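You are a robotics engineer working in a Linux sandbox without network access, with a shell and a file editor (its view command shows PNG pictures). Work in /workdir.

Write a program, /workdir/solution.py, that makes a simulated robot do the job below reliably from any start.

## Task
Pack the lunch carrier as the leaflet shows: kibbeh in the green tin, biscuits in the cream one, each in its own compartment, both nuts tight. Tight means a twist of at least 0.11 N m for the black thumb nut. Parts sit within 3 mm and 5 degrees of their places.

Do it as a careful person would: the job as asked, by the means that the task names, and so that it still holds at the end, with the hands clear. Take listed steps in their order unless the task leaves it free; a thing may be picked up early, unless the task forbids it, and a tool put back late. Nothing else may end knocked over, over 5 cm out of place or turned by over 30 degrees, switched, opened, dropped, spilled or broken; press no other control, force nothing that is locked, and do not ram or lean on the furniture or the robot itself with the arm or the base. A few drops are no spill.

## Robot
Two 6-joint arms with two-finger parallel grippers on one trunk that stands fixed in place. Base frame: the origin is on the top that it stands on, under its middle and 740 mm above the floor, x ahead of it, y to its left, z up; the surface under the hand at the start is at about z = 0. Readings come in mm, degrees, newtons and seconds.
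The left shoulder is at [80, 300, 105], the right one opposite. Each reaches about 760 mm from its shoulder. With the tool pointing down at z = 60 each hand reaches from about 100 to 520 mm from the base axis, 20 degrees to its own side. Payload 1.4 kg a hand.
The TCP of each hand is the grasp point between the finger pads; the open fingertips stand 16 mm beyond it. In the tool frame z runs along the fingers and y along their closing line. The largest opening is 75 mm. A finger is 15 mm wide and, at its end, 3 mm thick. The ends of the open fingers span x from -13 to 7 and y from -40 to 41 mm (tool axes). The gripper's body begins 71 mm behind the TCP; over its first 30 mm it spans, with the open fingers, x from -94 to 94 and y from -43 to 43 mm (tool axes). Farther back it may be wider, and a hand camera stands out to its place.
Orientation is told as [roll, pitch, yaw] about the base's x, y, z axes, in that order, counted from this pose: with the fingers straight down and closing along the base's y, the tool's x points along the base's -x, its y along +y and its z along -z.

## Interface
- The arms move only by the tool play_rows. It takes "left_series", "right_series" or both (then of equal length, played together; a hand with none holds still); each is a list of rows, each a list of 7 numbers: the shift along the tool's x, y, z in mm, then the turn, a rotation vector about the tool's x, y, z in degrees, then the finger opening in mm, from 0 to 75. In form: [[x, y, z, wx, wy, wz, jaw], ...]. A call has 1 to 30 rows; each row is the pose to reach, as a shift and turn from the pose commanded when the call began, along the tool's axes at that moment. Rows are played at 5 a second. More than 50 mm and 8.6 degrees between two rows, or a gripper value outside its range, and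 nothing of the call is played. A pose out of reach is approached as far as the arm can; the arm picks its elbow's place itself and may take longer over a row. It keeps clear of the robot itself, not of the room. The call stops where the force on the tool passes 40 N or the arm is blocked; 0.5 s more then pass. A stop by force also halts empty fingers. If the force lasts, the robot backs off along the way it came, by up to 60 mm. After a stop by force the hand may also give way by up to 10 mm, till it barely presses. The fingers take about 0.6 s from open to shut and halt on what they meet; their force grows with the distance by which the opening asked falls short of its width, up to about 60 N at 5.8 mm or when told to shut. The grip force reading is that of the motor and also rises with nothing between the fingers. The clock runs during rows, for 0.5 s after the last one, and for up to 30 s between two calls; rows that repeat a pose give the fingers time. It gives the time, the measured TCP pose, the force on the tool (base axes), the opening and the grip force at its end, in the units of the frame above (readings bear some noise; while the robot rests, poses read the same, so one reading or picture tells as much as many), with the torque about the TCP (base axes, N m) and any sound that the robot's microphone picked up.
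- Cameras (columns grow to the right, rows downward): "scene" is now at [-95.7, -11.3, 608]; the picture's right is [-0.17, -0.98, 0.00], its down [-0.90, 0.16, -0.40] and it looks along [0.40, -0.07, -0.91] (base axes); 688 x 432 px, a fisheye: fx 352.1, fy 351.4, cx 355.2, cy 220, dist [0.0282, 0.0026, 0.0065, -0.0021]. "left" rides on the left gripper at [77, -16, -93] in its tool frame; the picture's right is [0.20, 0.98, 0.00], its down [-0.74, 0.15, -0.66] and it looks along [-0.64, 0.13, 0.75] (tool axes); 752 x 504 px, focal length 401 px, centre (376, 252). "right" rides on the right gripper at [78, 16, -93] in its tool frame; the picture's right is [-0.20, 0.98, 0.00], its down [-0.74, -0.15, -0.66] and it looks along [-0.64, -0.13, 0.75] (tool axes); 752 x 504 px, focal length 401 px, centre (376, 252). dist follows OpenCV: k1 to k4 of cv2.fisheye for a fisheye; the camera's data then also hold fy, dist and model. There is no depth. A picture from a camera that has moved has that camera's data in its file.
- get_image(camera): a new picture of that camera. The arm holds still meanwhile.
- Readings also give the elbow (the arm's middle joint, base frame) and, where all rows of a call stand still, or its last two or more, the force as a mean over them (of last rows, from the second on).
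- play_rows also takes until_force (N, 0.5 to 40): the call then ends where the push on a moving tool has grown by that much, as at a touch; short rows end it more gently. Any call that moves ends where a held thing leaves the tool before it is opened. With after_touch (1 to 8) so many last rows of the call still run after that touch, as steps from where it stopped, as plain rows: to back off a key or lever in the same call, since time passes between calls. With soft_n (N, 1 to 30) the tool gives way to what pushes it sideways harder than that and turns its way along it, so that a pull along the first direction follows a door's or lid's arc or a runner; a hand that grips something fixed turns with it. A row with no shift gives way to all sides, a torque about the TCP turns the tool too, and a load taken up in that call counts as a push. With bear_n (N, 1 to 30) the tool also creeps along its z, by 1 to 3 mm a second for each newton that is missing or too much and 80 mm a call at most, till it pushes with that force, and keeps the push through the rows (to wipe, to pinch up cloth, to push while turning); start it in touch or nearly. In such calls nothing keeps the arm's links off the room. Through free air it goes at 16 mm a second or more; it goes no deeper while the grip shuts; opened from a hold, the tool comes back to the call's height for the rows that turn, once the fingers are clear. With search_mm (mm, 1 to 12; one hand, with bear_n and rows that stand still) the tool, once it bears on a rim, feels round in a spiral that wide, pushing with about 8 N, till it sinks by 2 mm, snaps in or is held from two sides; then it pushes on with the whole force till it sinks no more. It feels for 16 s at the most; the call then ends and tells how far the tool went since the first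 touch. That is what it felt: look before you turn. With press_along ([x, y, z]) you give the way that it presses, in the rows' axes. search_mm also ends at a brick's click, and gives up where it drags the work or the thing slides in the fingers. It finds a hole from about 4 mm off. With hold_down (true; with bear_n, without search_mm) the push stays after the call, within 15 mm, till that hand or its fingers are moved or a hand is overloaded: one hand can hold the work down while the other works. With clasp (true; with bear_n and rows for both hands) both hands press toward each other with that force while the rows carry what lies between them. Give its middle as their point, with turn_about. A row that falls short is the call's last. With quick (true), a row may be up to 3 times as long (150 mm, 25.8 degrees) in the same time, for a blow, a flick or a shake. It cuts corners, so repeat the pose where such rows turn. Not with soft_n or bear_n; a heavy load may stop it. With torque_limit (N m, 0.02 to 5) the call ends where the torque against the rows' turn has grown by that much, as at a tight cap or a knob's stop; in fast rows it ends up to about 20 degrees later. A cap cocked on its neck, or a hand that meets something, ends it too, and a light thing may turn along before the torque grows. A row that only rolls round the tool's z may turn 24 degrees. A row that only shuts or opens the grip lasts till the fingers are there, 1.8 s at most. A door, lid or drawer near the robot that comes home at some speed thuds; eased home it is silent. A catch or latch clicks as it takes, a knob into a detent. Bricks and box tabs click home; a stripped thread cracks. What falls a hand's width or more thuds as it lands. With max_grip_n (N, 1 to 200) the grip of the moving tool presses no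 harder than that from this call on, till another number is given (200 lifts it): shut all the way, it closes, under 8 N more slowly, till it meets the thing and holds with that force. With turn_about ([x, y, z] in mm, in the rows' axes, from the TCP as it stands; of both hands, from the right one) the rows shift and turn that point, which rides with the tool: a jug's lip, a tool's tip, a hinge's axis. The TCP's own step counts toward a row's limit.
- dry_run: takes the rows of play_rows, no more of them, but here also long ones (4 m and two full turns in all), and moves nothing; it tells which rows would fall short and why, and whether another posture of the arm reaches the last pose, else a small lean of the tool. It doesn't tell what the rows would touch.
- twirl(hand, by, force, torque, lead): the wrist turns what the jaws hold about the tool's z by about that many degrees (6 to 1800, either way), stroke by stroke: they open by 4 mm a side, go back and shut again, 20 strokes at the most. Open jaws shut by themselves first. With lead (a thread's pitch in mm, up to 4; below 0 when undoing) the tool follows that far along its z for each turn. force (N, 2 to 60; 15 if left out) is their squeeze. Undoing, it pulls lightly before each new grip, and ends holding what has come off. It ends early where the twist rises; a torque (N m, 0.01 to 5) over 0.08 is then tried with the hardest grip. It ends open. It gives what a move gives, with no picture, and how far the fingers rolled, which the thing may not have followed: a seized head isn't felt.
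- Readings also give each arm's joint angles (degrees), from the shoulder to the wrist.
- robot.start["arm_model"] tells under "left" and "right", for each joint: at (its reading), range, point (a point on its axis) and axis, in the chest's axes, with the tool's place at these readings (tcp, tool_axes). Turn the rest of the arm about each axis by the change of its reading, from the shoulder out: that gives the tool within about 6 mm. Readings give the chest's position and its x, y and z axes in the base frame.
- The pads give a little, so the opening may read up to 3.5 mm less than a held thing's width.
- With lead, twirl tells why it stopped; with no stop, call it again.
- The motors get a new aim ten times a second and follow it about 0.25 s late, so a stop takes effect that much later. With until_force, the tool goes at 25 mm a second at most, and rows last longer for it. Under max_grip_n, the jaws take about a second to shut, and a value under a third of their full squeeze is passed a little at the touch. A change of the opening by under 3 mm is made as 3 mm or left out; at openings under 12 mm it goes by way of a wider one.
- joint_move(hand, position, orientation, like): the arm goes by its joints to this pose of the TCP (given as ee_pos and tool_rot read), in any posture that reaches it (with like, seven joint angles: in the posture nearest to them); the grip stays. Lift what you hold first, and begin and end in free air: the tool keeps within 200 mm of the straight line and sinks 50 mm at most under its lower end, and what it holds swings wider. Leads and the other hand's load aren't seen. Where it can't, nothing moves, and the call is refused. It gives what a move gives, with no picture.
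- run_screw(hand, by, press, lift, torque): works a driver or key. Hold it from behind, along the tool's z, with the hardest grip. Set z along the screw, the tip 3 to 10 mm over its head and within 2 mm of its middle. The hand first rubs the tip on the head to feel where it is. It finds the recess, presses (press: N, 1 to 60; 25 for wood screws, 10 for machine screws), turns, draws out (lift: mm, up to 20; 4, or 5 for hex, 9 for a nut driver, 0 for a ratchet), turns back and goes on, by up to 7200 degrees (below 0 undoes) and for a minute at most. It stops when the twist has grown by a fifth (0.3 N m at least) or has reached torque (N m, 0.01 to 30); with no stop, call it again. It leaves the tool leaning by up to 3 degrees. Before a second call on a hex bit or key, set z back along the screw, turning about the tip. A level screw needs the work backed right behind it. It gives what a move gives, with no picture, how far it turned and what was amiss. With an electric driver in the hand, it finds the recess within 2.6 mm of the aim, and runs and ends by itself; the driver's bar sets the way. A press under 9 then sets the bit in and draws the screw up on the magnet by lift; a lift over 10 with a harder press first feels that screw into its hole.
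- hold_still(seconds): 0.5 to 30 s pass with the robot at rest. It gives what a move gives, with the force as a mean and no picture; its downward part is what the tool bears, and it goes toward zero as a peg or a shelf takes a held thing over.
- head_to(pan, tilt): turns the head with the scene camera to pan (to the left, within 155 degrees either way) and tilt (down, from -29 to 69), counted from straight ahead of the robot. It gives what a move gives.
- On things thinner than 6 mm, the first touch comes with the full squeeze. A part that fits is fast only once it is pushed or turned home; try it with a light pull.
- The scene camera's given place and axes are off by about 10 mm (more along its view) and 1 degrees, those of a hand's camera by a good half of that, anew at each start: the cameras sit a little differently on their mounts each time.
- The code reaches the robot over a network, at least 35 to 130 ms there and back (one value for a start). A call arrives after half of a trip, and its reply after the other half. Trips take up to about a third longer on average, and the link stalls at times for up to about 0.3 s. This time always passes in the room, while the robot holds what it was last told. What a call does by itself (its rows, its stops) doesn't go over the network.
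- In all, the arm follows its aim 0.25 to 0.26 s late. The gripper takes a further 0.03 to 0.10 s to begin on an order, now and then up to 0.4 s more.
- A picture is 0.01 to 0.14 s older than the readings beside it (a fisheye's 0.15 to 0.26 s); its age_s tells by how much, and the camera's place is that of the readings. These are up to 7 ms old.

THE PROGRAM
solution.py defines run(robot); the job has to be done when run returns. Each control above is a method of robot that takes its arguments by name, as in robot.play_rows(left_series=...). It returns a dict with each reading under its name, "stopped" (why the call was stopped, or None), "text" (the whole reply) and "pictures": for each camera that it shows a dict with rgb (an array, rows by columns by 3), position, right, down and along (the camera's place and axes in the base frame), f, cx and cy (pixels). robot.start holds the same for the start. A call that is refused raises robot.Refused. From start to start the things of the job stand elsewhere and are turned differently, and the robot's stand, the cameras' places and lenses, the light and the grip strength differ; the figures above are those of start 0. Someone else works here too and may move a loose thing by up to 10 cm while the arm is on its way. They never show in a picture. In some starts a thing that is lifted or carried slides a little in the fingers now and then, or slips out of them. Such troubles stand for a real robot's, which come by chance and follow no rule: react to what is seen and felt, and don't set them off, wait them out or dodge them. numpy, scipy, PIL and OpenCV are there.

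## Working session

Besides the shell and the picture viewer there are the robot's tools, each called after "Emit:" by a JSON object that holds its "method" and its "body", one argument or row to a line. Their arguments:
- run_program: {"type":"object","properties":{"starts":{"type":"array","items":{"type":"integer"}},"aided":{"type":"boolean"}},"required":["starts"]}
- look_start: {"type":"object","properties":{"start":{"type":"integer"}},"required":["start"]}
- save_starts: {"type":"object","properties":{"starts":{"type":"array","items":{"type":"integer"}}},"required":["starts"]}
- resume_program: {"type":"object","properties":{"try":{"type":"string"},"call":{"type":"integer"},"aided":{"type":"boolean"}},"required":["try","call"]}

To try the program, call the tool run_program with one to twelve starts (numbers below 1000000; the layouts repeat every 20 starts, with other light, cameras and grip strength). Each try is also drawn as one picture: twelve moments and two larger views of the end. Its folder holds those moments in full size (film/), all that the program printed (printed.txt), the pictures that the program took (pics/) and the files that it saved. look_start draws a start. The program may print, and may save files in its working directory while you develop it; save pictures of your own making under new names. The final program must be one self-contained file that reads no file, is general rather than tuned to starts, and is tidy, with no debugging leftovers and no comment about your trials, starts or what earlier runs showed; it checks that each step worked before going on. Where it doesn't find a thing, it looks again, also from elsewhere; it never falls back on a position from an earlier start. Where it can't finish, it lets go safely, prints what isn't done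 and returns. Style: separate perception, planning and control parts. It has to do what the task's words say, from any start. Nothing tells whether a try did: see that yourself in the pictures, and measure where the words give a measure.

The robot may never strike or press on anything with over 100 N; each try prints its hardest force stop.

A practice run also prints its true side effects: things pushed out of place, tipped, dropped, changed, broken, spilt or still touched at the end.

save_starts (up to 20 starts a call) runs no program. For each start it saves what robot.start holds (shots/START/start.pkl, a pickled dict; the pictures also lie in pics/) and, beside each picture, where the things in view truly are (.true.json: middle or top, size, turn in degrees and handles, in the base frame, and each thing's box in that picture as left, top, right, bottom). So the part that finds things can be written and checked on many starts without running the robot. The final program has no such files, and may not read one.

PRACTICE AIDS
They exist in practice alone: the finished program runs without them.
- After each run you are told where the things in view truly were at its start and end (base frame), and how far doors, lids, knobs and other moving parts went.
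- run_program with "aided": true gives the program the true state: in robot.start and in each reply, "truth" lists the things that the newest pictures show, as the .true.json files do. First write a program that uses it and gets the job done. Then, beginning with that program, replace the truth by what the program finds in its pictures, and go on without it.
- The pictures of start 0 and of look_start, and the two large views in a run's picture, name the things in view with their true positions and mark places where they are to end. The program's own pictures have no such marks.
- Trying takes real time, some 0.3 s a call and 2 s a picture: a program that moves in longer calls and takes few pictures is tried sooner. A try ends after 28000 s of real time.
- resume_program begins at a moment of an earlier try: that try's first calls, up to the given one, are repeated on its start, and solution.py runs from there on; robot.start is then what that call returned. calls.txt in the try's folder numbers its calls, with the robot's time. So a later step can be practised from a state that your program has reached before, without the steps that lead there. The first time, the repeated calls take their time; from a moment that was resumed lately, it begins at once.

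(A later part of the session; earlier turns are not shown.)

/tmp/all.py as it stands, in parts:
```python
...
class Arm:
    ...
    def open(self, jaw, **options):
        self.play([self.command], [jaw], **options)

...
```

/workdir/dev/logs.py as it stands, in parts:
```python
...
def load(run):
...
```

Emit:
{"method": "run_program", "body": {
  "starts": [21,23,24,26,27,29,30,31,35,36,37,39],
  "aided": true
}}

```text
start 21: the program ran to its end; ended at 1297 s after 822 calls; force stops 0; side effects: maamoul broken; maamoul broken; maamoul broken; picture: runs/036_start21/film.png
truly, at the start (base frame, mm): lunch carrier frame middle [197.0, 63.0, 56.0], turned 176.0 degrees; enamel tin middle [193.0, 356.0, 28.0], turned -95.0 degrees; enamel tin middle [357.0, 362.0, 28.0], turned -92.0 degrees; kibbeh ball middle [129.0, -98.0, 16.0], turned 155.0 degrees; maamoul biscuit middle [172.0, -164.0, 21.0], turned 148.0 degrees; kibbeh ball middle [257.0, -108.0, 21.0], turned -90.0 degrees; maamoul biscuit middle [257.0, -173.0, 21.0], turned -90.0 degrees; kibbeh ball middle [356.0, -85.0, 21.0], turned -123.0 degrees; maamoul biscuit middle [327.0, -173.0, 21.0], turned -90.0 degrees; kibbeh ball middle [411.0, 122.0, 13.0], turned 36.0 degrees; maamoul biscuit middle [402.0, -159.0, 21.0], turned 28.0 degrees; carrier lid middle [425.0, -303.0, 22.0], turned 122.0 degrees; carrying handle middle [265.0, -283.0, 35.0], turned -90.0 degrees; black thumb nut middle [225.0, -272.0, 18.0], turned 173.0 degrees; black thumb nut middle [19.0, -119.0, 10.0], turned -69.0 degrees; tin board middle [293.0, 309.0, 4.0], turned -90.0 degrees
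truly, at the end (base frame, mm): lunch carrier frame middle [197.0, 63.0, 56.0], turned 176.0 degrees; enamel tin middle [196.0, 63.0, 28.0], turned -5.0 degrees; enamel tin middle [197.0, 62.0, 68.0], turned 176.0 degrees; maamoul biscuit middle [7550.0, -5750.0, -60727.0], turned 147.0 degrees; maamoul biscuit middle [7550.0, -7750.0, -60727.0], turned -91.0 degrees; maamoul biscuit middle [7550.0, -9750.0, -60727.0], turned -90.0 degrees; maamoul biscuit middle [173.0, 42.0, 65.0], turned 55.0 degrees; carrier lid middle [425.0, -303.0, 22.0], turned 122.0 degrees; carrying handle middle [265.0, -283.0, 35.0], turned -90.0 degrees; black thumb nut middle [225.0, -272.0, 18.0], turned 173.0 degrees; black thumb nut middle [19.0, -119.0, 10.0], turned -69.0 degrees; yellow t-shirt middle [260.0, 567.0, 36.0], its own corners (two of the hem, then the upper outer ends) [[191.0, 573.0, 1.0], [254.0, 562.0, 1.0], [317.0, 506.0, 12.0], [201.0, 623.0, 4.0]], the middle of its top edge [346.0, 564.0, 2.0], 17% lying open; napkin middle [285.0, -488.0, 17.0], its own corners [[278.0, -456.0, 1.0], [365.0, -484.0, 1.0], [290.0, -413.0, 27.0], [166.0, -435.0, 2.0]], 25% lying open; tin board middle [293.0, 309.0, 4.0], turned -90.0 degrees; pastry board middle [295.0, -228.0, 4.0], turned -90.0 degrees
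Stopped, as the biscuit is not where it was. Not done: 1 x lid not packed, 1 x handle not packed, 3 x biscuit not packed, 2 x nut not packed, nuts not tightened.

start 23: the program ran to its end; ended at 1184 s after 663 calls; force stops 0; side effects: maamoul broken; maamoul broken; maamoul broken; picture: runs/036_start23/film.png
truly, at the start (base frame, mm): lunch carrier frame middle [189.0, 31.0, 56.0], turned 179.0 degrees; enamel tin middle [211.0, 254.0, 28.0], turned -92.0 degrees; enamel tin middle [369.0, 163.0, 28.0], turned -89.0 degrees; kibbeh ball middle [159.0, -144.0, 21.0], turned -30.0 degrees; maamoul biscuit middle [170.0, -232.0, 21.0], turned -62.0 degrees; kibbeh ball middle [257.0, -158.0, 21.0], turned -90.0 degrees; maamoul biscuit middle [257.0, -223.0, 21.0], turned -90.0 degrees; kibbeh ball middle [341.0, -30.0, 13.0], turned 21.0 degrees; maamoul biscuit middle [359.0, -165.0, 21.0], turned 69.0 degrees; kibbeh ball middle [427.0, -117.0, 17.0], turned -48.0 degrees; maamoul biscuit middle [397.0, -223.0, 21.0], turned -90.0 degrees; carrier lid middle [454.0, -380.0, 21.0], turned 81.0 degrees; carrying handle middle [265.0, -333.0, 35.0], turned -90.0 degrees; black thumb nut middle [190.0, -293.0, 18.0], turned -90.0 degrees; pastry board middle [295.0, -278.0, 4.0], turned -90.0 degrees; tin board middle [287.0, 252.0, 4.0], turned -92.0 degrees
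truly, at the end (base frame, mm): lunch carrier frame middle [189.0, 31.0, 56.0], turned 179.0 degrees; enamel tin middle [190.0, 30.0, 28.0], turned -1.0 degrees; enamel tin middle [190.0, 30.0, 68.0], turned 179.0 degrees; maamoul biscuit middle [170.0, -232.0, 21.0], turned -62.0 degrees; maamoul biscuit middle [7550.0, -7800.0, -60727.0], turned -90.0 degrees; maamoul biscuit middle [7550.0, -9800.0, -60727.0], turned 70.0 degrees; maamoul biscuit middle [7550.0, -11800.0, -60727.0], turned -86.0 degrees; carrier lid middle [454.0, -380.0, 21.0], turned 81.0 degrees; carrying handle middle [265.0, -333.0, 35.0], turned -90.0 degrees; black thumb nut middle [190.0, -293.0, 18.0], turned -90.0 degrees; black thumb nut middle [155.0, -346.0, 18.0], turned -13.0 degrees; yellow t-shirt middle [260.0, 517.0, 36.0], its own corners (two of the hem, then the upper outer ends) [[191.0, 523.0, 1.0], [254.0, 512.0, 1.0], [317.0, 456.0, 12.0], [201.0, 573.0, 4.0]], the middle of its top edge [346.0, 514.0, 2.0], 17% lying open; napkin middle [285.0, -538.0, 17.0], its own corners [[278.0, -506.0, 1.0], [365.0, -534.0, 1.0], [290.0, -463.0, 27.0], [166.0, -485.0, 2.0]], 25% lying open; pastry board middle [295.0, -278.0, 4.0], turned -90.0 degrees; tin board middle [287.0, 252.0, 4.0], turned -92.0 degrees
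Stopped, as stopped in row 1 (right hand): the held thing left the tool; the commanded pose is now the measured one. Not done: 1 x lid not packed, 1 x handle not packed, 4 x biscuit not packed, 2 x nut not packed, nuts not tightened.

start 24: the program ran to its end; ended at 4118 s after 1203 calls; force stops 0; side effects: maamoul broken; maamoul broken; picture: runs/036_start24/film.png
truly, at the start (base frame, mm): lunch carrier frame middle [287.0, 153.0, 56.0], turned 116.0 degrees; enamel tin middle [224.0, 400.0, 28.0], turned -90.0 degrees; enamel tin middle [401.0, 459.0, 28.0], turned -180.0 degrees; kibbeh ball middle [152.0, 34.0, 17.0], turned -6.0 degrees; maamoul biscuit middle [154.0, -167.0, 21.0], turned 27.0 degrees; kibbeh ball middle [257.0, -8.0, 21.0], turned -90.0 degrees; maamoul biscuit middle [257.0, -73.0, 21.0], turned -90.0 degrees; kibbeh ball middle [327.0, -8.0, 21.0], turned -90.0 degrees; maamoul biscuit middle [348.0, -82.0, 21.0], turned 103.0 degrees; kibbeh ball middle [426.0, 87.0, 13.0], turned -80.0 degrees; maamoul biscuit middle [424.0, -76.0, 21.0], turned 123.0 degrees; carrier lid middle [457.0, -218.0, 21.0], turned 157.0 degrees; carrying handle middle [265.0, -183.0, 35.0], turned -90.0 degrees; black thumb nut middle [216.0, -168.0, 18.0], turned 94.0 degrees; black thumb nut middle [29.0, -90.0, 10.0], turned 35.0 degrees; napkin middle [285.0, -388.0, 17.0], its own corners [[278.0, -356.0, 1.0], [365.0, -384.0, 1.0], [290.0, -313.0, 27.0], [166.0, -335.0, 2.0]], 25% lying open
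truly, at the end (base frame, mm): lunch carrier frame middle [287.0, 153.0, 56.0], turned 116.0 degrees; enamel tin middle [287.0, 154.0, 28.0], turned -65.0 degrees; enamel tin middle [287.0, 153.0, 68.0], turned 115.0 degrees; maamoul biscuit middle [318.0, 143.0, 65.0], turned 67.0 degrees; maamoul biscuit middle [7550.0, -7650.0, -60727.0], turned -90.0 degrees; maamoul biscuit middle [7550.0, -9650.0, -60727.0], turned 104.0 degrees; maamoul biscuit middle [276.0, 121.0, 65.0], turned 162.0 degrees; carrier lid middle [457.0, -218.0, 21.0], turned 157.0 degrees; carrying handle middle [265.0, -183.0, 35.0], turned -90.0 degrees; black thumb nut middle [216.0, -168.0, 18.0], turned 94.0 degrees; black thumb nut middle [29.0, -90.0, 10.0], turned 35.0 degrees; napkin middle [285.0, -388.0, 17.0], its own corners [[278.0, -356.0, 1.0], [365.0, -384.0, 1.0], [290.0, -313.0, 27.0], [166.0, -335.0, 2.0]], 25% lying open; tin board middle [300.0, 400.0, 4.0], turned -90.0 degrees; yellow t-shirt middle [260.0, 667.0, 36.0], its own corners (two of the hem, then the upper outer ends) [[191.0, 673.0, 1.0], [254.0, 662.0, 1.0], [317.0, 606.0, 12.0], [201.0, 723.0, 4.0]], the middle of its top edge [346.0, 664.0, 2.0], 17% lying open
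Stopped, as a biscuit is nowhere to be seen. Not done: 1 x lid not packed, 1 x handle not packed, 2 x biscuit not packed, 2 x nut not packed, nuts not tightened.

start 26: the program ran to its end; ended at 2368 s after 1579 calls; force stops 0; side effects: none; picture: runs/036_start26/film.png
truly, at the start (base frame, mm): lunch carrier frame middle [293.0, 190.0, 56.0], turned -83.0 degrees; enamel tin middle [267.0, 448.0, 28.0], turned -92.0 degrees; enamel tin middle [427.0, 429.0, 28.0], turned 90.0 degrees; kibbeh ball middle [163.0, 70.0, 13.0], turned 123.0 degrees; maamoul biscuit middle [207.0, -9.0, 21.0], turned 141.0 degrees; kibbeh ball middle [307.0, 42.0, 21.0], turned -90.0 degrees; maamoul biscuit middle [307.0, -23.0, 21.0], turned -90.0 degrees; kibbeh ball middle [402.0, 115.0, 13.0], turned -13.0 degrees; maamoul biscuit middle [374.0, 26.0, 21.0], turned -143.0 degrees; kibbeh ball middle [447.0, 42.0, 21.0], turned -90.0 degrees; maamoul biscuit middle [447.0, -23.0, 21.0], turned -90.0 degrees; carrier lid middle [443.0, -170.0, 22.0], turned -6.0 degrees; carrying handle middle [315.0, -133.0, 35.0], turned -90.0 degrees; black thumb nut middle [224.0, -115.0, 18.0], turned 163.0 degrees; black thumb nut middle [153.0, -72.0, 10.0], turned 73.0 degrees; napkin middle [335.0, -338.0, 17.0], its own corners [[328.0, -306.0, 1.0], [415.0, -334.0, 1.0], [340.0, -263.0, 27.0], [216.0, -285.0, 2.0]], 25% lying open
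truly, at the end (base frame, mm): lunch carrier frame middle [285.0, 193.0, 56.0], turned -84.0 degrees; enamel tin middle [285.0, 194.0, 28.0], turned -84.0 degrees; enamel tin middle [286.0, 192.0, 68.0], turned 96.0 degrees; carrier lid middle [285.0, 192.0, 96.0], turned -58.0 degrees; carrying handle middle [286.0, 192.0, 119.0], turned -84.0 degrees; black thumb nut middle [277.0, 270.0, 107.0], turned 162.0 degrees; black thumb nut middle [294.0, 115.0, 107.0], turned 101.0 degrees; tin board middle [343.0, 446.0, 4.0], turned -92.0 degrees; napkin middle [335.0, -338.0, 17.0], its own corners [[328.0, -306.0, 1.0], [415.0, -334.0, 1.0], [340.0, -263.0, 27.0], [216.0, -285.0, 2.0]], 25% lying open
The lunch carrier is packed and both nuts are tight.

start 27: the program ran to its end; ended at 2051 s after 914 calls; force stops 0; side effects: maamoul broken; maamoul broken; picture: runs/036_start27/film.png
truly, at the start (base frame, mm): lunch carrier frame middle [251.0, -147.0, 56.0], turned -89.0 degrees; enamel tin middle [245.0, 150.0, 28.0], turned 161.0 degrees; enamel tin middle [426.0, 100.0, 28.0], turned -90.0 degrees; kibbeh ball middle [214.0, -300.0, 21.0], turned -106.0 degrees; maamoul biscuit middle [237.0, -373.0, 21.0], turned -90.0 degrees; kibbeh ball middle [391.0, -405.0, 21.0], turned 71.0 degrees; maamoul biscuit middle [357.0, -485.0, 21.0], turned -90.0 degrees; kibbeh ball middle [408.0, -140.0, 13.0], turned 74.0 degrees; maamoul biscuit middle [369.0, -284.0, 21.0], turned -18.0 degrees; kibbeh ball middle [427.0, -224.0, 13.0], turned -95.0 degrees; maamoul biscuit middle [480.0, -354.0, 21.0], turned -162.0 degrees; carrier lid middle [461.0, -507.0, 22.0], turned 82.0 degrees; carrying handle middle [315.0, -483.0,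 35.0], turned -90.0 degrees; black thumb nut middle [227.0, -439.0, 18.0], turned -74.0 degrees; black thumb nut middle [156.0, -355.0, 10.0], turned 174.0 degrees; yellow t-shirt middle [310.0, 367.0, 36.0], its own corners (two of the hem, then the upper outer ends) [[241.0, 373.0, 1.0], [304.0, 362.0, 1.0], [367.0, 306.0, 12.0], [251.0, 423.0, 4.0]], the middle of its top edge [396.0, 364.0, 2.0], 17% lying open
truly, at the end (base frame, mm): lunch carrier frame middle [252.0, -147.0, 56.0], turned -89.0 degrees; enamel tin middle [252.0, -147.0, 28.0], turned 90.0 degrees; enamel tin middle [253.0, -147.0, 68.0], turned -89.0 degrees; maamoul biscuit middle [7600.0, -5950.0, -60727.0], turned 0.0 degrees; maamoul biscuit middle [7600.0, -7950.0, -60727.0], turned -90.0 degrees; maamoul biscuit middle [230.0, -171.0, 65.0], turned 13.0 degrees; maamoul biscuit middle [275.0, -124.0, 65.0], turned -131.0 degrees; carrier lid middle [461.0, -507.0, 22.0], turned 82.0 degrees; carrying handle middle [315.0, -483.0, 35.0], turned -90.0 degrees; black thumb nut middle [227.0, -439.0, 18.0], turned -74.0 degrees; black thumb nut middle [156.0, -355.0, 10.0], turned 174.0 degrees; yellow t-shirt middle [310.0, 367.0, 36.0], its own corners (two of the hem, then the upper outer ends) [[241.0, 373.0, 1.0], [304.0, 362.0, 1.0], [367.0, 306.0, 12.0], [251.0, 423.0, 4.0]], the middle of its top edge [396.0, 364.0, 2.0], 17% lying open; pastry board middle [345.0, -428.0, 4.0], turned -90.0 degrees
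Stopped, as a biscuit is nowhere to be seen. Not done: 1 x lid not packed, 1 x handle not packed, 2 x biscuit not packed, 2 x nut not packed, nuts not tightened.

start 29: the program ran to its end; ended at 1573 s after 937 calls; force stops 0; side effects: maamoul broken; maamoul broken; maamoul broken; picture: runs/036_start29/film.png
truly, at the start (base frame, mm): lunch carrier frame middle [290.0, 190.0, 56.0], turned -90.0 degrees; enamel tin middle [263.0, 454.0, 28.0], turned -93.0 degrees; enamel tin middle [414.0, 445.0, 28.0], turned -93.0 degrees; kibbeh ball middle [168.0, 58.0, 16.0], turned -81.0 degrees; maamoul biscuit middle [207.0, 1.0, 21.0], turned -12.0 degrees; kibbeh ball middle [301.0, 59.0, 21.0], turned -56.0 degrees; maamoul biscuit middle [307.0, -23.0, 21.0], turned -90.0 degrees; kibbeh ball middle [407.0, 208.0, 13.0], turned 79.0 degrees; maamoul biscuit middle [377.0, -23.0, 21.0], turned -90.0 degrees; kibbeh ball middle [437.0, 129.0, 13.0], turned -45.0 degrees; maamoul biscuit middle [430.0, 266.0, 13.0], turned 158.0 degrees; carrier lid middle [484.0, -118.0, 22.0], turned 162.0 degrees; carrying handle middle [315.0, -133.0, 35.0], turned -90.0 degrees; black thumb nut middle [235.0, -81.0, 18.0], turned 127.0 degrees; black thumb nut middle [201.0, -171.0, 18.0], turned 167.0 degrees; napkin middle [335.0, -338.0, 17.0], its own corners [[328.0, -306.0, 1.0], [415.0, -334.0, 1.0], [340.0, -263.0, 27.0], [216.0, -285.0, 2.0]], 25% lying open
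truly, at the end (base frame, mm): lunch carrier frame middle [290.0, 190.0, 56.0], turned -90.0 degrees; enamel tin middle [290.0, 191.0, 28.0], turned -90.0 degrees; enamel tin middle [290.0, 189.0, 68.0], turned -90.0 degrees; maamoul biscuit middle [7600.0, -5600.0, -60727.0], turned -12.0 degrees; maamoul biscuit middle [266.0, 214.0, 65.0], turned -90.0 degrees; maamoul biscuit middle [7600.0, -9600.0, -60727.0], turned -90.0 degrees; maamoul biscuit middle [7600.0, -11600.0, -60727.0], turned 158.0 degrees; carrier lid middle [484.0, -118.0, 22.0], turned 162.0 degrees; carrying handle middle [315.0, -133.0, 35.0], turned -90.0 degrees; black thumb nut middle [235.0, -81.0, 18.0], turned 127.0 degrees; black thumb nut middle [201.0, -171.0, 18.0], turned 167.0 degrees; tin board middle [338.0, 449.0, 4.0], turned -93.0 degrees; napkin middle [335.0, -338.0, 17.0], its own corners [[328.0, -306.0, 1.0], [415.0, -334.0, 1.0], [340.0, -263.0, 27.0], [216.0, -285.0, 2.0]], 25% lying open
Stopped, as a biscuit is nowhere to be seen. Not done: 1 x lid not packed, 1 x handle not packed, 3 x biscuit not packed, 2 x nut not packed, nuts not tightened.

start 30: the program ran to its end; ended at 1394 s after 870 calls; force stops 0; side effects: maamoul broken; maamoul broken; picture: runs/036_start30/film.png
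truly, at the start (base frame, mm): lunch carrier frame middle [365.0, 104.0, 56.0], turned -15.0 degrees; enamel tin middle [274.0, 350.0, 28.0], turned -90.0 degrees; enamel tin middle [426.0, 350.0, 28.0], turned -90.0 degrees; kibbeh ball middle [151.0, -13.0, 13.0], turned -92.0 degrees; maamoul biscuit middle [205.0, -143.0, 21.0], turned -55.0 degrees; kibbeh ball middle [307.0, -58.0, 21.0], turned -90.0 degrees; maamoul biscuit middle [307.0, -123.0, 21.0], turned -90.0 degrees; kibbeh ball middle [390.0, -39.0, 21.0], turned -36.0 degrees; maamoul biscuit middle [377.0, -123.0, 21.0], turned -90.0 degrees; kibbeh ball middle [447.0, -58.0, 21.0], turned -90.0 degrees; maamoul biscuit middle [437.0, -122.0, 21.0], turned 0.0 degrees; carrier lid middle [440.0, -226.0, 22.0], turned 1.0 degrees; carrying handle middle [315.0, -233.0, 35.0], turned -90.0 degrees; black thumb nut middle [211.0, -216.0, 18.0], turned -50.0 degrees; black thumb nut middle [153.0, -268.0, 10.0], turned 37.0 degrees; tin board middle [350.0, 350.0, 4.0], turned -90.0 degrees
truly, at the end (base frame, mm): lunch carrier frame middle [365.0, 104.0, 56.0], turned -15.0 degrees; enamel tin middle [364.0, 104.0, 28.0], turned 166.0 degrees; enamel tin middle [365.0, 103.0, 68.0], turned 165.0 degrees; maamoul biscuit middle [7600.0, -5700.0, -60727.0], turned -56.0 degrees; maamoul biscuit middle [7600.0, -7700.0, -60727.0], turned -90.0 degrees; maamoul biscuit middle [337.0, 87.0, 65.0], turned -60.0 degrees; maamoul biscuit middle [392.0, 120.0, 65.0], turned 60.0 degrees; carrier lid middle [440.0, -226.0, 22.0], turned 1.0 degrees; carrying handle middle [315.0, -233.0, 35.0], turned -90.0 degrees; black thumb nut middle [211.0, -216.0, 18.0], turned -50.0 degrees; black thumb nut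 middle [153.0, -268.0, 10.0], turned 37.0 degrees; napkin middle [335.0, -438.0, 17.0], its own corners [[328.0, -406.0, 1.0], [415.0, -434.0, 1.0], [340.0, -363.0, 27.0], [216.0, -385.0, 2.0]], 25% lying open; tin board middle [350.0, 350.0, 4.0], turned -90.0 degrees; yellow t-shirt middle [310.0, 617.0, 36.0], its own corners (two of the hem, then the upper outer ends) [[241.0, 623.0, 1.0], [304.0, 612.0, 1.0], [367.0, 556.0, 12.0], [251.0, 673.0, 4.0]], the middle of its top edge [396.0, 614.0, 2.0], 17% lying open
Stopped, as a biscuit is nowhere to be seen. Not done: 1 x lid not packed, 1 x handle not packed, 2 x biscuit not packed, 2 x nut not packed, nuts not tightened.

start 31: the program ran to its end; ended at 1442 s after 771 calls; force stops 0; side effects: maamoul broken; picture: runs/036_start31/film.png
truly, at the start (base frame, mm): lunch carrier frame middle [252.0, -91.0, 56.0], turned -93.0 degrees; enamel tin middle [224.0, 150.0, 28.0], turned -90.0 degrees; enamel tin middle [376.0, 150.0, 28.0], turned -90.0 degrees; kibbeh ball middle [110.0, -11.0, 13.0], turned 115.0 degrees; maamoul biscuit middle [169.0, -283.0, 21.0], turned 174.0 degrees; kibbeh ball middle [257.0, -258.0, 21.0], turned -90.0 degrees; maamoul biscuit middle [257.0, -323.0, 21.0], turned -90.0 degrees; kibbeh ball middle [327.0, -245.0, 21.0], turned -21.0 degrees; maamoul biscuit middle [327.0, -323.0, 21.0], turned -90.0 degrees; kibbeh ball middle [412.0, -80.0, 13.0], turned -161.0 degrees; maamoul biscuit middle [401.0, -159.0, 13.0], turned 46.0 degrees; carrier lid middle [434.0, -479.0, 22.0], turned -179.0 degrees; carrying handle middle [265.0, -433.0, 35.0], turned -90.0 degrees; black thumb nut middle [-22.0, -430.0, 10.0], turned -96.0 degrees; pastry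 board middle [295.0, -378.0, 4.0], turned -90.0 degrees; yellow t-shirt middle [260.0, 417.0, 36.0], its own corners (two of the hem, then the upper outer ends) [[191.0, 423.0, 1.0], [254.0, 412.0, 1.0], [317.0, 356.0, 12.0], [201.0, 473.0, 4.0]], the middle of its top edge [346.0, 414.0, 2.0], 17% lying open
truly, at the end (base frame, mm): lunch carrier frame middle [252.0, -91.0, 56.0], turned -93.0 degrees; enamel tin middle [253.0, -92.0, 28.0], turned -93.0 degrees; enamel tin middle [253.0, -92.0, 68.0], turned -93.0 degrees; maamoul biscuit middle [7550.0, -5900.0, -60727.0], turned 174.0 degrees; maamoul biscuit middle [231.0, -68.0, 65.0], turned 117.0 degrees; maamoul biscuit middle [229.0, -113.0, 65.0], turned -33.0 degrees; maamoul biscuit middle [275.0, -116.0, 65.0], turned 133.0 degrees; carrier lid middle [434.0, -479.0, 22.0], turned -179.0 degrees; carrying handle middle [265.0, -433.0, 35.0], turned -90.0 degrees; black thumb nut middle [178.0, -366.0, 18.0], turned -66.0 degrees; black thumb nut middle [-22.0, -430.0, 10.0], turned -96.0 degrees; yellow t-shirt middle [260.0, 417.0, 36.0], its own corners (two of the hem, then the upper outer ends) [[191.0, 423.0, 1.0], [254.0, 412.0, 1.0], [317.0, 356.0, 12.0], [201.0, 473.0, 4.0]], the middle of its top edge [346.0, 414.0, 2.0], 17% lying open; pastry board middle [295.0, -378.0, 4.0], turned -90.0 degrees; napkin middle [285.0, -638.0, 17.0], its own corners [[278.0, -606.0, 1.0], [365.0, -634.0, 1.0], [290.0, -563.0, 27.0], [166.0, -585.0, 2.0]], 25% lying open
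Stopped, as the biscuit is not where it was. Not done: 1 x lid not packed, 1 x handle not packed, 1 x biscuit not packed, 2 x nut not packed, nuts not tightened.

start 35: the program ran to its end; ended at 1544 s after 875 calls; force stops 0; side effects: maamoul broken; picture: runs/036_start35/film.png
truly, at the start (base frame, mm): lunch carrier frame middle [256.0, 93.0, 56.0], turned -92.0 degrees; enamel tin middle [274.0, 350.0, 28.0], turned -90.0 degrees; enamel tin middle [469.0, 418.0, 28.0], turned -151.0 degrees; kibbeh ball middle [156.0, -32.0, 17.0], turned -100.0 degrees; maamoul biscuit middle [218.0, -105.0, 21.0], turned 52.0 degrees; kibbeh ball middle [249.0, -46.0, 21.0], turned 16.0 degrees; maamoul biscuit middle [306.0, -119.0, 21.0], turned -89.0 degrees; kibbeh ball middle [375.0, -53.0, 21.0], turned -89.0 degrees; maamoul biscuit middle [402.0, 56.0, 13.0], turned -139.0 degrees; kibbeh ball middle [431.0, 157.0, 13.0], turned -138.0 degrees; maamoul biscuit middle [467.0, 67.0, 13.0], turned 40.0 degrees; carrier lid middle [437.0, -180.0, 22.0], turned -98.0 degrees; carrying handle middle [316.0, -229.0, 35.0], turned -89.0 degrees; black thumb nut middle [208.0, -200.0, 18.0], turned -56.0 degrees; black thumb nut middle [129.0, -130.0, 10.0], turned -125.0 degrees; tin board middle [350.0, 350.0, 4.0], turned -90.0 degrees
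truly, at the end (base frame, mm): lunch carrier frame middle [256.0, 93.0, 56.0], turned -92.0 degrees; enamel tin middle [256.0, 94.0, 28.0], turned -91.0 degrees; enamel tin middle [255.0, 93.0, 68.0], turned 88.0 degrees; maamoul biscuit middle [233.0, 71.0, 65.0], turned 56.0 degrees; maamoul biscuit middle [235.0, 116.0, 65.0], turned -31.0 degrees; maamoul biscuit middle [7600.0, -9700.0, -60727.0], turned -140.0 degrees; maamoul biscuit middle [278.0, 71.0, 65.0], turned 30.0 degrees; carrier lid middle [437.0, -180.0, 22.0], turned -98.0 degrees; carrying handle middle [316.0, -229.0, 35.0], turned -89.0 degrees; black thumb nut middle [208.0, -200.0, 18.0], turned -56.0 degrees; black thumb nut middle [129.0, -130.0, 10.0], turned -125.0 degrees; napkin middle [335.0, -438.0, 17.0], its own corners [[328.0, -406.0, 1.0], [415.0, -434.0, 1.0], [340.0, -363.0, 27.0], [216.0, -385.0, 2.0]], 25% lying open; tin board middle [350.0, 350.0, 4.0], turned -90.0 degrees; yellow t-shirt middle [310.0, 617.0, 36.0], its own corners (two of the hem, then the upper outer ends) [[241.0, 623.0, 1.0], [304.0, 612.0, 1.0], [367.0, 556.0, 12.0], [251.0, 673.0, 4.0]], the middle of its top edge [396.0, 614.0, 2.0], 17% lying open
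Stopped, as a biscuit is nowhere to be seen. Not done: 1 x lid not packed, 1 x handle not packed, 1 x biscuit not packed, 2 x nut not packed, nuts not tightened.

start 36: the program ran to its end; ended at 1314 s after 837 calls; force stops 0; side effects: maamoul broken; maamoul broken; maamoul broken; picture: runs/036_start36/film.png
truly, at the start (base frame, mm): lunch carrier frame middle [211.0, -46.0, 56.0], turned 101.0 degrees; enamel tin middle [224.0, 200.0, 28.0], turned -90.0 degrees; enamel tin middle [375.0, 184.0, 28.0], turned -95.0 degrees; kibbeh ball middle [187.0, -208.0, 21.0], turned -90.0 degrees; maamoul biscuit middle [187.0, -273.0, 21.0], turned -90.0 degrees; kibbeh ball middle [257.0, -208.0, 21.0], turned -90.0 degrees; maamoul biscuit middle [257.0, -273.0, 21.0], turned -90.0 degrees; kibbeh ball middle [360.0, -216.0, 21.0], turned 58.0 degrees; maamoul biscuit middle [327.0, -273.0, 21.0], turned -90.0 degrees; kibbeh ball middle [398.0, -68.0, 13.0], turned -86.0 degrees; maamoul biscuit middle [397.0, -273.0, 21.0], turned -90.0 degrees; carrier lid middle [365.0, -425.0, 22.0], turned 6.0 degrees; carrying handle middle [265.0, -383.0, 35.0], turned -90.0 degrees; black thumb nut middle [199.0, -319.0, 18.0], turned -2.0 degrees; black thumb nut middle [114.0, -230.0, 10.0], turned -96.0 degrees; pastry board middle [295.0, -328.0, 4.0], turned -90.0 degrees
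truly, at the end (base frame, mm): lunch carrier frame middle [211.0, -46.0, 56.0], turned 101.0 degrees; enamel tin middle [210.0, -45.0, 28.0], turned 101.0 degrees; enamel tin middle [211.0, -46.0, 68.0], turned -79.0 degrees; maamoul biscuit middle [7550.0, -5850.0, -60727.0], turned -90.0 degrees; maamoul biscuit middle [194.0, -72.0, 65.0], turned 28.0 degrees; maamoul biscuit middle [7550.0, -9850.0, -60727.0], turned -90.0 degrees; maamoul biscuit middle [7550.0, -11850.0, -60727.0], turned -90.0 degrees; carrier lid middle [365.0, -425.0, 22.0], turned 6.0 degrees; carrying handle middle [265.0, -383.0, 35.0], turned -90.0 degrees; black thumb nut middle [199.0, -319.0, 18.0], turned -2.0 degrees; black thumb nut middle [114.0, -230.0, 10.0], turned -96.0 degrees; yellow t-shirt middle [260.0, 467.0, 36.0], its own corners (two of the hem, then the upper outer ends) [[191.0, 473.0, 1.0], [254.0, 462.0, 1.0], [317.0, 406.0, 12.0], [201.0, 523.0, 4.0]], the middle of its top edge [346.0, 464.0, 2.0], 17% lying open; pastry board middle [295.0, -328.0, 4.0], turned -90.0 degrees; napkin middle [285.0, -588.0, 17.0], its own corners [[278.0, -556.0, 1.0], [365.0, -584.0, 1.0], [290.0, -513.0, 27.0], [166.0, -535.0, 2.0]], 25% lying open; tin board middle [300.0, 200.0, 4.0], turned -90.0 degrees
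Stopped, as neither arm can get hold of the biscuit. Not done: 1 x lid not packed, 1 x handle not packed, 3 x biscuit not packed, 2 x nut not packed, nuts not tightened.

start 37: the program ran to its end; ended at 2656 s after 948 calls; force stops 0; side effects: maamoul broken; maamoul broken; maamoul broken; maamoul broken; picture: runs/036_start37/film.png
truly, at the start (base frame, mm): lunch carrier frame middle [178.0, 157.0, 56.0], turned 88.0 degrees; enamel tin middle [218.0, 402.0, 28.0], turned -88.0 degrees; enamel tin middle [377.0, 345.0, 28.0], turned -97.0 degrees; kibbeh ball middle [119.0, 5.0, 16.0], turned -90.0 degrees; maamoul biscuit middle [170.0, -53.0, 21.0], turned -170.0 degrees; kibbeh ball middle [257.0, -8.0, 21.0], turned -90.0 degrees; maamoul biscuit middle [257.0, -73.0, 21.0], turned -90.0 degrees; kibbeh ball middle [338.0, 174.0, 13.0], turned -128.0 degrees; maamoul biscuit middle [329.0, 9.0, 21.0], turned -145.0 degrees; kibbeh ball middle [432.0, 91.0, 13.0], turned 180.0 degrees; maamoul biscuit middle [397.0, -73.0, 21.0], turned -90.0 degrees; carrier lid middle [397.0, -186.0, 22.0], turned 35.0 degrees; carrying handle middle [265.0, -183.0, 35.0], turned -90.0 degrees; black thumb nut middle [154.0, -123.0, 18.0], turned 146.0 degrees; black thumb nut middle [42.0, -75.0, 10.0], turned -118.0 degrees; napkin middle [285.0, -388.0, 17.0], its own corners [[278.0, -356.0, 1.0], [365.0, -384.0, 1.0], [290.0, -313.0, 27.0], [166.0, -335.0, 2.0]], 25% lying open
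truly, at the end (base frame, mm): lunch carrier frame middle [178.0, 157.0, 56.0], turned 88.0 degrees; enamel tin middle [178.0, 157.0, 28.0], turned -92.0 degrees; enamel tin middle [178.0, 157.0, 68.0], turned -92.0 degrees; maamoul biscuit middle [7550.0, -5650.0, -60727.0], turned -169.0 degrees; maamoul biscuit middle [156.0, 135.0, 65.0], turned -108.0 degrees; maamoul biscuit middle [7550.0, -9650.0, -60727.0], turned -145.0 degrees; maamoul biscuit middle [7550.0, -11650.0, -60727.0], turned -90.0 degrees; carrier lid middle [397.0, -186.0, 22.0], turned 35.0 degrees; carrying handle middle [265.0, -183.0, 35.0], turned -90.0 degrees; black thumb nut middle [154.0, -123.0, 18.0], turned 146.0 degrees; black thumb nut middle [42.0, -75.0, 10.0], turned -118.0 degrees; napkin middle [285.0, -388.0, 17.0], its own corners [[278.0, -356.0, 1.0], [365.0, -384.0, 1.0], [290.0, -313.0, 27.0], [166.0, -335.0, 2.0]], 25% lying open; tin board middle [294.0, 405.0, 4.0], turned -88.0 degrees; yellow t-shirt middle [260.0, 667.0, 36.0], its own corners (two of the hem, then the upper outer ends) [[191.0, 673.0, 1.0], [254.0, 662.0, 1.0], [317.0, 606.0, 12.0], [201.0, 723.0, 4.0]], the middle of its top edge [346.0, 664.0, 2.0], 17% lying open
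Stopped, as right hand out of reach, approached as far as the arm can: row 11 (row 11: the arm would meet the robot's body; short by 3.0 mm and 2.0 degrees). Not done: 1 x lid not packed, 1 x handle not packed, 3 x biscuit not packed, 2 x nut not packed, nuts not tightened.

start 39: the program ran to its end; ended at 2070 s after 875 calls; force stops 0; side effects: maamoul broken; picture: runs/036_start39/film.png
truly, at the start (base frame, mm): lunch carrier frame middle [291.0, 12.0, 56.0], turned -90.0 degrees; enamel tin middle [244.0, 311.0, 28.0], turned 135.0 degrees; enamel tin middle [479.0, 302.0, 28.0], turned 164.0 degrees; kibbeh ball middle [202.0, -100.0, 16.0], turned 1.0 degrees; maamoul biscuit middle [237.0, -223.0, 21.0], turned -90.0 degrees; kibbeh ball middle [308.0, -134.0, 21.0], turned 41.0 degrees; maamoul biscuit middle [307.0, -223.0, 21.0], turned -90.0 degrees; kibbeh ball middle [377.0, -158.0, 21.0], turned -90.0 degrees; maamoul biscuit middle [377.0, -223.0, 21.0], turned -90.0 degrees; kibbeh ball middle [455.0, -10.0, 13.0], turned -155.0 degrees; maamoul biscuit middle [455.0, -69.0, 13.0], turned -71.0 degrees; carrier lid middle [431.0, -371.0, 22.0], turned 173.0 degrees; carrying handle middle [315.0, -333.0, 35.0], turned -90.0 degrees; black thumb nut middle [209.0, -285.0, 18.0], turned -145.0 degrees; pastry board middle [345.0, -278.0, 4.0], turned -90.0 degrees; tin board middle [343.0, 252.0, 4.0], turned -92.0 degrees
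truly, at the end (base frame, mm): lunch carrier frame middle [291.0, 12.0, 56.0], turned -90.0 degrees; enamel tin middle [292.0, 11.0, 28.0], turned 90.0 degrees; enamel tin middle [292.0, 11.0, 68.0], turned 90.0 degrees; maamoul biscuit middle [316.0, -13.0, 65.0], turned 45.0 degrees; maamoul biscuit middle [7600.0, -7800.0, -60727.0], turned -90.0 degrees; maamoul biscuit middle [269.0, -12.0, 65.0], turned -43.0 degrees; maamoul biscuit middle [313.0, 31.0, 65.0], turned -71.0 degrees; carrier lid middle [431.0, -371.0, 22.0], turned 173.0 degrees; carrying handle middle [315.0, -333.0, 35.0], turned -90.0 degrees; black thumb nut middle [209.0, -285.0, 18.0], turned -145.0 degrees; black thumb nut middle [186.0, -408.0, 10.0], turned 110.0 degrees; yellow t-shirt middle [310.0, 517.0, 36.0], its own corners (two of the hem, then the upper outer ends) [[241.0, 523.0, 1.0], [304.0, 512.0, 1.0], [367.0, 456.0, 12.0], [251.0, 573.0, 4.0]], the middle of its top edge [396.0, 514.0, 2.0], 17% lying open; napkin middle [335.0, -538.0, 17.0], its own corners [[328.0, -506.0, 1.0], [415.0, -534.0, 1.0], [340.0, -463.0, 27.0], [216.0, -485.0, 2.0]], 25% lying open; pastry board middle [345.0, -278.0, 4.0], turned -90.0 degrees; tin board middle [343.0, 252.0, 4.0], turned -92.0 degrees
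Stopped, as a biscuit is nowhere to be seen. Not done: 1 x lid not packed, 1 x handle not packed, 1 x biscuit not packed, 2 x nut not packed, nuts not tightened.
```

```bash
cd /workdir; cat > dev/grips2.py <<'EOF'
import pickle,glob,sys
for d in sorted(glob.glob(f'/workdir/runs/{sys.argv[1]}*')):
    L=pickle.load(open(d+'/log.pkl','rb')); seq=[]
    for i,l in enumerate(L):
        if l['call']!='play_rows' or 'out' not in l: continue
        s='left' if 'left_series' in l['kw'] else 'right'; rows=l['kw'][s+'_series']; o=l['out']; j=rows[0][6]
        if len(rows)==1 and max(map(abs,rows[0][:6]))<1e-6 and 28<j<39.6:
            f=o[s+'_finger_force']
            seq.append((f"[{o[s+'_finger_gap']}]" if j>37 else f"{j:.1f}>{o[s+'_finger_gap']}")+(f"/{f}" if f>.5 else '')+('!' if o.get('stopped') else ''))
        else:
            if len(seq)>2: print(d[-2:],i,s[0],' '.join(seq))
            seq=[]
EOF
python dev/grips2.py 036 | cut -c1-330 | head -40
```

```text
21 521 r [39.2] 35.2>35.0 [39.2] 34.2>34.2 [39.2] 33.2>33.6/1.9 [39.5] 34.5>34.4 [39.5] 33.5>33.6/0.9 [38.6] 32.6>33.0!
21 564 r [38.9] 34.9>35.0 [38.9] 33.9>33.9 [38.9] 32.9>33.0/12.7 [38.9] 34.9>35.0 [38.9] 33.9>33.9 [38.9] 32.9>33.0/13.5 [38.9] 34.9>35.0 [38.9] 33.9>33.9 [38.9] 32.9>33.0/12.9
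21 625 l [39.2] 35.2>35.0 [39.2] 34.2>34.2 [39.2] 33.2>33.0 [39.2] 32.2>32.5/1.1 [39.5] 31.5>31.9!
21 655 l [38.9] 34.9>34.7 [38.9] 33.9>33.9 [38.9] 32.9>32.8 [38.9] 31.9>31.9/12.0!
21 715 l [38.9] 34.9>35.0 [38.9] 33.9>33.9/0.9 [38.9] 32.9>33.3 [39.5] 32.5>32.5 [39.5] 31.5>31.4 [39.5] 30.5>30.5 [39.5] 34.5>34.4 [39.5] 33.5>33.3 [39.5] 32.5>32.5 [39.5] 31.5>31.4 [39.5] 30.5>30.5 [39.5] 34.5>34.4 [39.5] 33.5>33.3 [39.5] 32.5>32.5 [39.5] 31.5>31.4 [39.5] 30.5>30.5
23 513 r [38.8] 34.8>34.8 [38.8] 33.8>33.8 [38.8] 32.8>32.8 [38.8] 31.8>31.8/12.6!
23 571 r [38.8] 34.8>34.8 [38.8] 33.8>33.8 [38.8] 32.8>33.1/1.4 [39.1] 32.1>22.5 [39.4] 31.4>31.4 [39.4] 30.4>30.4 [39.4] 34.4>34.4 [39.4] 33.4>33.4 [39.4] 32.4>32.4 [39.4] 31.4>31.4 [39.4] 30.4>30.4 [39.4] 34.4>34.4 [39.4] 33.4>33.4 [39.4] 32.4>32.4 [39.4] 31.4>31.4 [39.4] 30.4>30.4
23 603 r [39.4] 34.4>34.4 [39.4] 33.4>33.6/0.7 [38.6] 32.6>32.9!
23 635 r [38.9] 34.9>34.9 [38.9] 33.9>33.9 [38.9] 32.9>32.9 [38.9] 31.9>31.9/11.5!
23 661 r [38.9] 34.9>34.9 [38.9] 33.9>33.9 [38.9] 32.9>32.4!
24 440 l [39.1] 35.1>35.0 [39.1] 34.1>34.1 [39.1] 33.1>33.1 [39.1] 32.1>32.4/2.4 [38.4] 34.4>34.6 [38.4] 33.4>33.6 [38.4] 32.4>32.6/0.9 [38.6] 31.6>32.2!
24 476 l [39.1] 35.1>35.0 [39.1] 34.1>34.1 [39.1] 33.1>33.1 [39.1] 32.1>32.4/2.4 [38.4] 34.4>34.6 [38.4] 33.4>33.6 [38.4] 32.4>32.6/0.7 [38.6] 31.6>31.9!
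24 523 r [38.9] 34.9>34.8 [38.9] 33.9>33.8 [38.9] 32.9>33.4/3.0 [39.4] 34.4>34.3 [39.4] 33.4>33.6/1.3 [38.6] 32.6>33.1/2.9 [39.1] 35.1>35.3 [39.1] 34.1>34.3 [39.1] 33.1>33.6/2.1
24 593 l [38.9] 34.9>35.0 [38.9] 33.9>34.1 [38.9] 32.9>33.4/1.7 [39.4] 34.4>34.3 [39.4] 33.4>33.6/0.8 [38.6] 32.6>33.4/3.2 [39.4] 34.4>34.3 [39.4] 33.4>33.6/1.3 [38.6] 32.6>33.1/3.2
26 454 l [39.4] 34.4>34.4 [39.4] 33.4>33.4 [39.4] 32.4>32.8/3.0 [38.8] 34.8>34.8 [38.8] 33.8>34.0 [39.0] 33.0>33.2/0.7 [39.2] 32.2>32.8/3.3 [38.8] 34.8>34.8 [38.8] 33.8>33.8 [38.8] 32.8>33.2/2.2
26 533 l [39.2] 35.2>35.2 [39.2] 34.2>34.0 [39.2] 33.2>33.4/1.4 [39.4] 32.4>33.0/3.1 [39.0] 35.0>35.0 [39.0] 34.0>34.0 [39.0] 33.0>33.2/1.6 [39.2] 35.2>35.2 [39.2] 34.2>34.2 [39.2] 33.2>33.6/0.7 [39.6] 32.6>33.2/3.1
26 611 l [39.2] 35.2>35.2 [39.2] 34.2>34.0 [39.2] 33.2>33.2 [39.2] 32.2>32.4/2.3 [39.6] 34.6>34.4 [39.6] 33.6>33.6 [39.6] 32.6>32.8/1.3 [38.8] 31.8>32.4/3.4 [39.4] 34.4>34.4 [39.4] 33.4>33.4 [39.4] 32.4>32.6/1.3 [38.6] 31.6>32.4/3.9
26 663 l [39.0] 35.0>35.0 [39.0] 34.0>34.0 [39.0] 33.0>33.0 [39.0] 32.0>32.4/2.8 [38.4] 34.4>34.4 [38.4] 33.4>33.6 [38.4] 32.4>32.8 [38.8] 31.8>32.4/3.2 [39.4] 34.4>34.4 [39.4] 33.4>33.4 [39.4] 32.4>32.6/1.3 [38.6] 31.6>32.4/3.6
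26 739 r [38.8] 34.8>34.8 [38.8] 33.8>33.6 [38.8] 32.8>32.8 [38.8] 31.8>32.2/2.7 [39.2] 35.2>35.2 [39.2] 34.2>34.2 [39.2] 33.2>33.2 [39.2] 32.2>32.4/1.3 [39.6] 31.6>32.2/3.2 [39.2] 35.2>35.2 [39.2] 34.2>34.2 [39.2] 33.2>33.2 [39.2] 32.2>32.4/2.0
27 458 r [39.1] 35.1>35.1 [39.1] 34.1>34.2 [39.1] 33.1>33.3/2.3 [39.4] 34.4>34.5 [39.4] 33.4>33.6/1.8 [38.6] 34.6>34.5 [38.6] 33.6>33.6/1.1 [38.6] 32.6>33.1/3.1
27 529 r [39.1] 35.1>35.1 [39.1] 34.1>34.2 [39.1] 33.1>33.1 [39.1] 32.1>32.5/2.0 [38.6] 34.6>34.5 [38.6] 33.6>33.6 [38.6] 32.6>32.8/1.1 [38.6] 31.6>32.2/3.9 [39.4] 34.4>34.2 [39.4] 33.4>33.3 [39.4] 32.4>32.5/1.5
27 572 r [38.6] 34.6>34.5 [38.6] 33.6>33.6 [38.6] 32.6>32.8 [38.6] 31.6>31.6!
27 621 r [38.6] 34.6>34.5 [38.6] 33.6>33.6 [38.6] 32.6>32.8/0.8 [38.6] 31.6>32.5/3.6 [39.4] 34.4>34.5 [39.4] 33.4>33.3 [39.4] 32.4>32.5/1.6 [38.6] 34.6>34.5 [38.6] 33.6>33.6 [38.6] 32.6>32.8/0.8 [38.6] 31.6>31.9!
27 662 r [38.9] 34.9>35.1 [38.9] 33.9>33.9 [38.9] 32.9>33.3/1.7 [39.4] 34.4>34.5 [39.4] 33.4>33.6/1.9 [38.6] 34.6>34.5 [38.6] 33.6>33.6/0.6 [38.6] 32.6>33.3/3.0
27 712 r [39.4] 34.4>34.2 [39.4] 33.4>33.6/2.2 [38.6] 34.6>34.5 [38.6] 33.6>33.6/0.9 [38.6] 32.6>33.3/3.9 [39.4] 34.4>34.2 [39.4] 33.4>33.6/1.6
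29 548 l [39.1] 35.1>35.3 [39.1] 34.1>34.2 [39.1] 33.1>33.4 [39.1] 32.1>31.5 [38.8] 31.8>31.5 [38.8] 30.8>30.8 [38.8] 34.8>34.6 [38.8] 33.8>33.4 [38.8] 32.8>32.7 [38.8] 31.8>31.5 [38.8] 30.8>30.8 [38.8] 34.8>34.6 [38.8] 33.8>33.4 [38.8] 32.8>32.7 [38.8] 31.8>31.5 [38.8] 30.8>30.8
29 592 l [38.8] 34.8>34.6 [38.8] 33.8>33.8 [38.8] 32.8>33.1/2.4 [39.1] 35.1>35.0 [39.1] 34.1>34.2 [39.1] 33.1>33.4/1.5 [39.5] 34.5>34.6 [39.5] 33.5>33.4/0.9 [38.4] 32.4>32.7!
29 625 l [38.8] 34.8>35.0 [38.8] 33.8>33.8 [38.8] 32.8>32.7 [38.8] 31.8>31.9!
29 674 l [39.1] 35.1>35.0 [39.1] 34.1>33.8 [39.1] 33.1>33.1 [39.1] 32.1>32.7/2.5 [39.5] 34.5>34.6 [39.5] 33.5>33.4 [39.5] 32.5>32.7/0.7 [38.8] 31.8>32.3/3.8 [39.5] 34.5>34.6 [39.5] 33.5>33.4 [39.5] 32.5>32.7/1.2 [38.8] 31.8>32.3/4.1
30 450 l [39.3] 35.3>35.4 [39.3] 34.3>34.2 [39.3] 33.3>33.3 [39.3] 32.3>32.4/1.5 [39.6] 34.6>34.5 [39.6] 33.6>33.6 [39.6] 32.6>32.7 [38.7] 31.7>32.1/3.1 [39.3] 35.3>35.1 [39.3] 34.3>34.2 [39.3] 33.3>33.3 [39.3] 32.3>32.4/1.2 [39.3] 31.3>22.8/5.5
30 501 r [39.0] 35.0>34.8 [39.0] 34.0>33.9 [39.0] 33.0>33.3/2.7 [39.3] 35.3>35.4 [39.3] 34.3>34.2 [39.3] 33.3>33.6/1.4 [38.7] 32.7>33.3/3.9 [39.3] 35.3>35.1 [39.3] 34.3>34.2 [39.3] 33.3>33.6/2.5
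30 561 l [38.7] 34.7>34.8 [38.7] 33.7>33.9 [38.7] 32.7>32.7 [38.7] 31.7>31.8!
30 615 l [39.0] 35.0>34.8 [39.0] 34.0>33.9 [39.0] 33.0>33.3/2.1 [39.3] 35.3>35.4 [39.3] 34.3>34.5 [39.3] 33.3>33.6/1.1 [38.7] 32.7>33.3/3.9 [39.3] 35.3>35.1 [39.3] 34.3>34.2 [39.3] 33.3>33.6/1.8
31 436 r [38.8] 34.8>35.0 [38.8] 33.8>33.8 [38.8] 32.8>32.7/13.2!
31 478 r [38.8] 34.8>34.6 [38.8] 33.8>33.8 [38.8] 32.8>32.7 [38.8] 31.8>32.3/3.6 [39.5] 34.5>34.6 [39.5] 33.5>33.4 [39.5] 32.5>32.7/1.9 [38.8] 34.8>34.6 [38.8] 33.8>33.4 [38.8] 32.8>32.7/1.0 [38.8] 31.8>32.3/3.4
31 545 r [39.5] 34.5>34.6 [39.5] 33.5>33.4/1.8 [38.8] 34.8>34.6 [38.8] 33.8>33.8/1.4 [38.8] 32.8>33.4/3.0 [39.1] 35.1>35.3 [39.1] 34.1>34.2 [39.1] 33.1>33.4/1.9
31 625 r [38.8] 34.8>34.6 [38.8] 33.8>33.4 [38.8] 32.8>32.7/0.9 [38.8] 31.8>32.3/3.8 [39.1] 35.1>35.3 [39.1] 34.1>34.2 [39.1] 33.1>33.4 [39.1] 32.1>31.9/12.6 [38.8] 34.8>35.0 [38.8] 33.8>33.8 [38.8] 32.8>32.7 [38.8] 31.8>32.3/3.1
31 696 r [39.5] 34.5>34.6 [39.5] 33.5>33.4 [39.5] 32.5>33.1/2.2 [38.8] 34.8>35.0 [38.8] 33.8>33.8 [38.8] 32.8>33.1/1.8 [39.1] 35.1>35.0 [39.1] 34.1>34.2 [39.1] 33.1>33.4/0.7 [39.1] 32.1>32.3!
35 531 r [39.5] 34.5>34.6 [39.5] 33.5>33.6 [38.5] 32.5>33.2/3.5 [39.2] 35.2>35.0 [39.2] 34.2>33.9 [39.2] 33.2>33.2/1.6 [39.2] 35.2>35.3 [39.2] 34.2>34.3 [39.2] 33.2>33.6/0.9 [39.5] 32.5>32.9/3.0
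35 602 l [39.2] 35.2>35.3 [39.2] 34.2>34.3 [39.2] 33.2>33.6/1.2 [38.5] 32.5>33.2/3.3 [39.2] 35.2>35.0 [39.2] 34.2>33.9 [39.2] 33.2>33.2/1.6 [39.5] 34.5>34.3 [39.5] 33.5>33.6/0.7 [38.5] 32.5>32.9!
```

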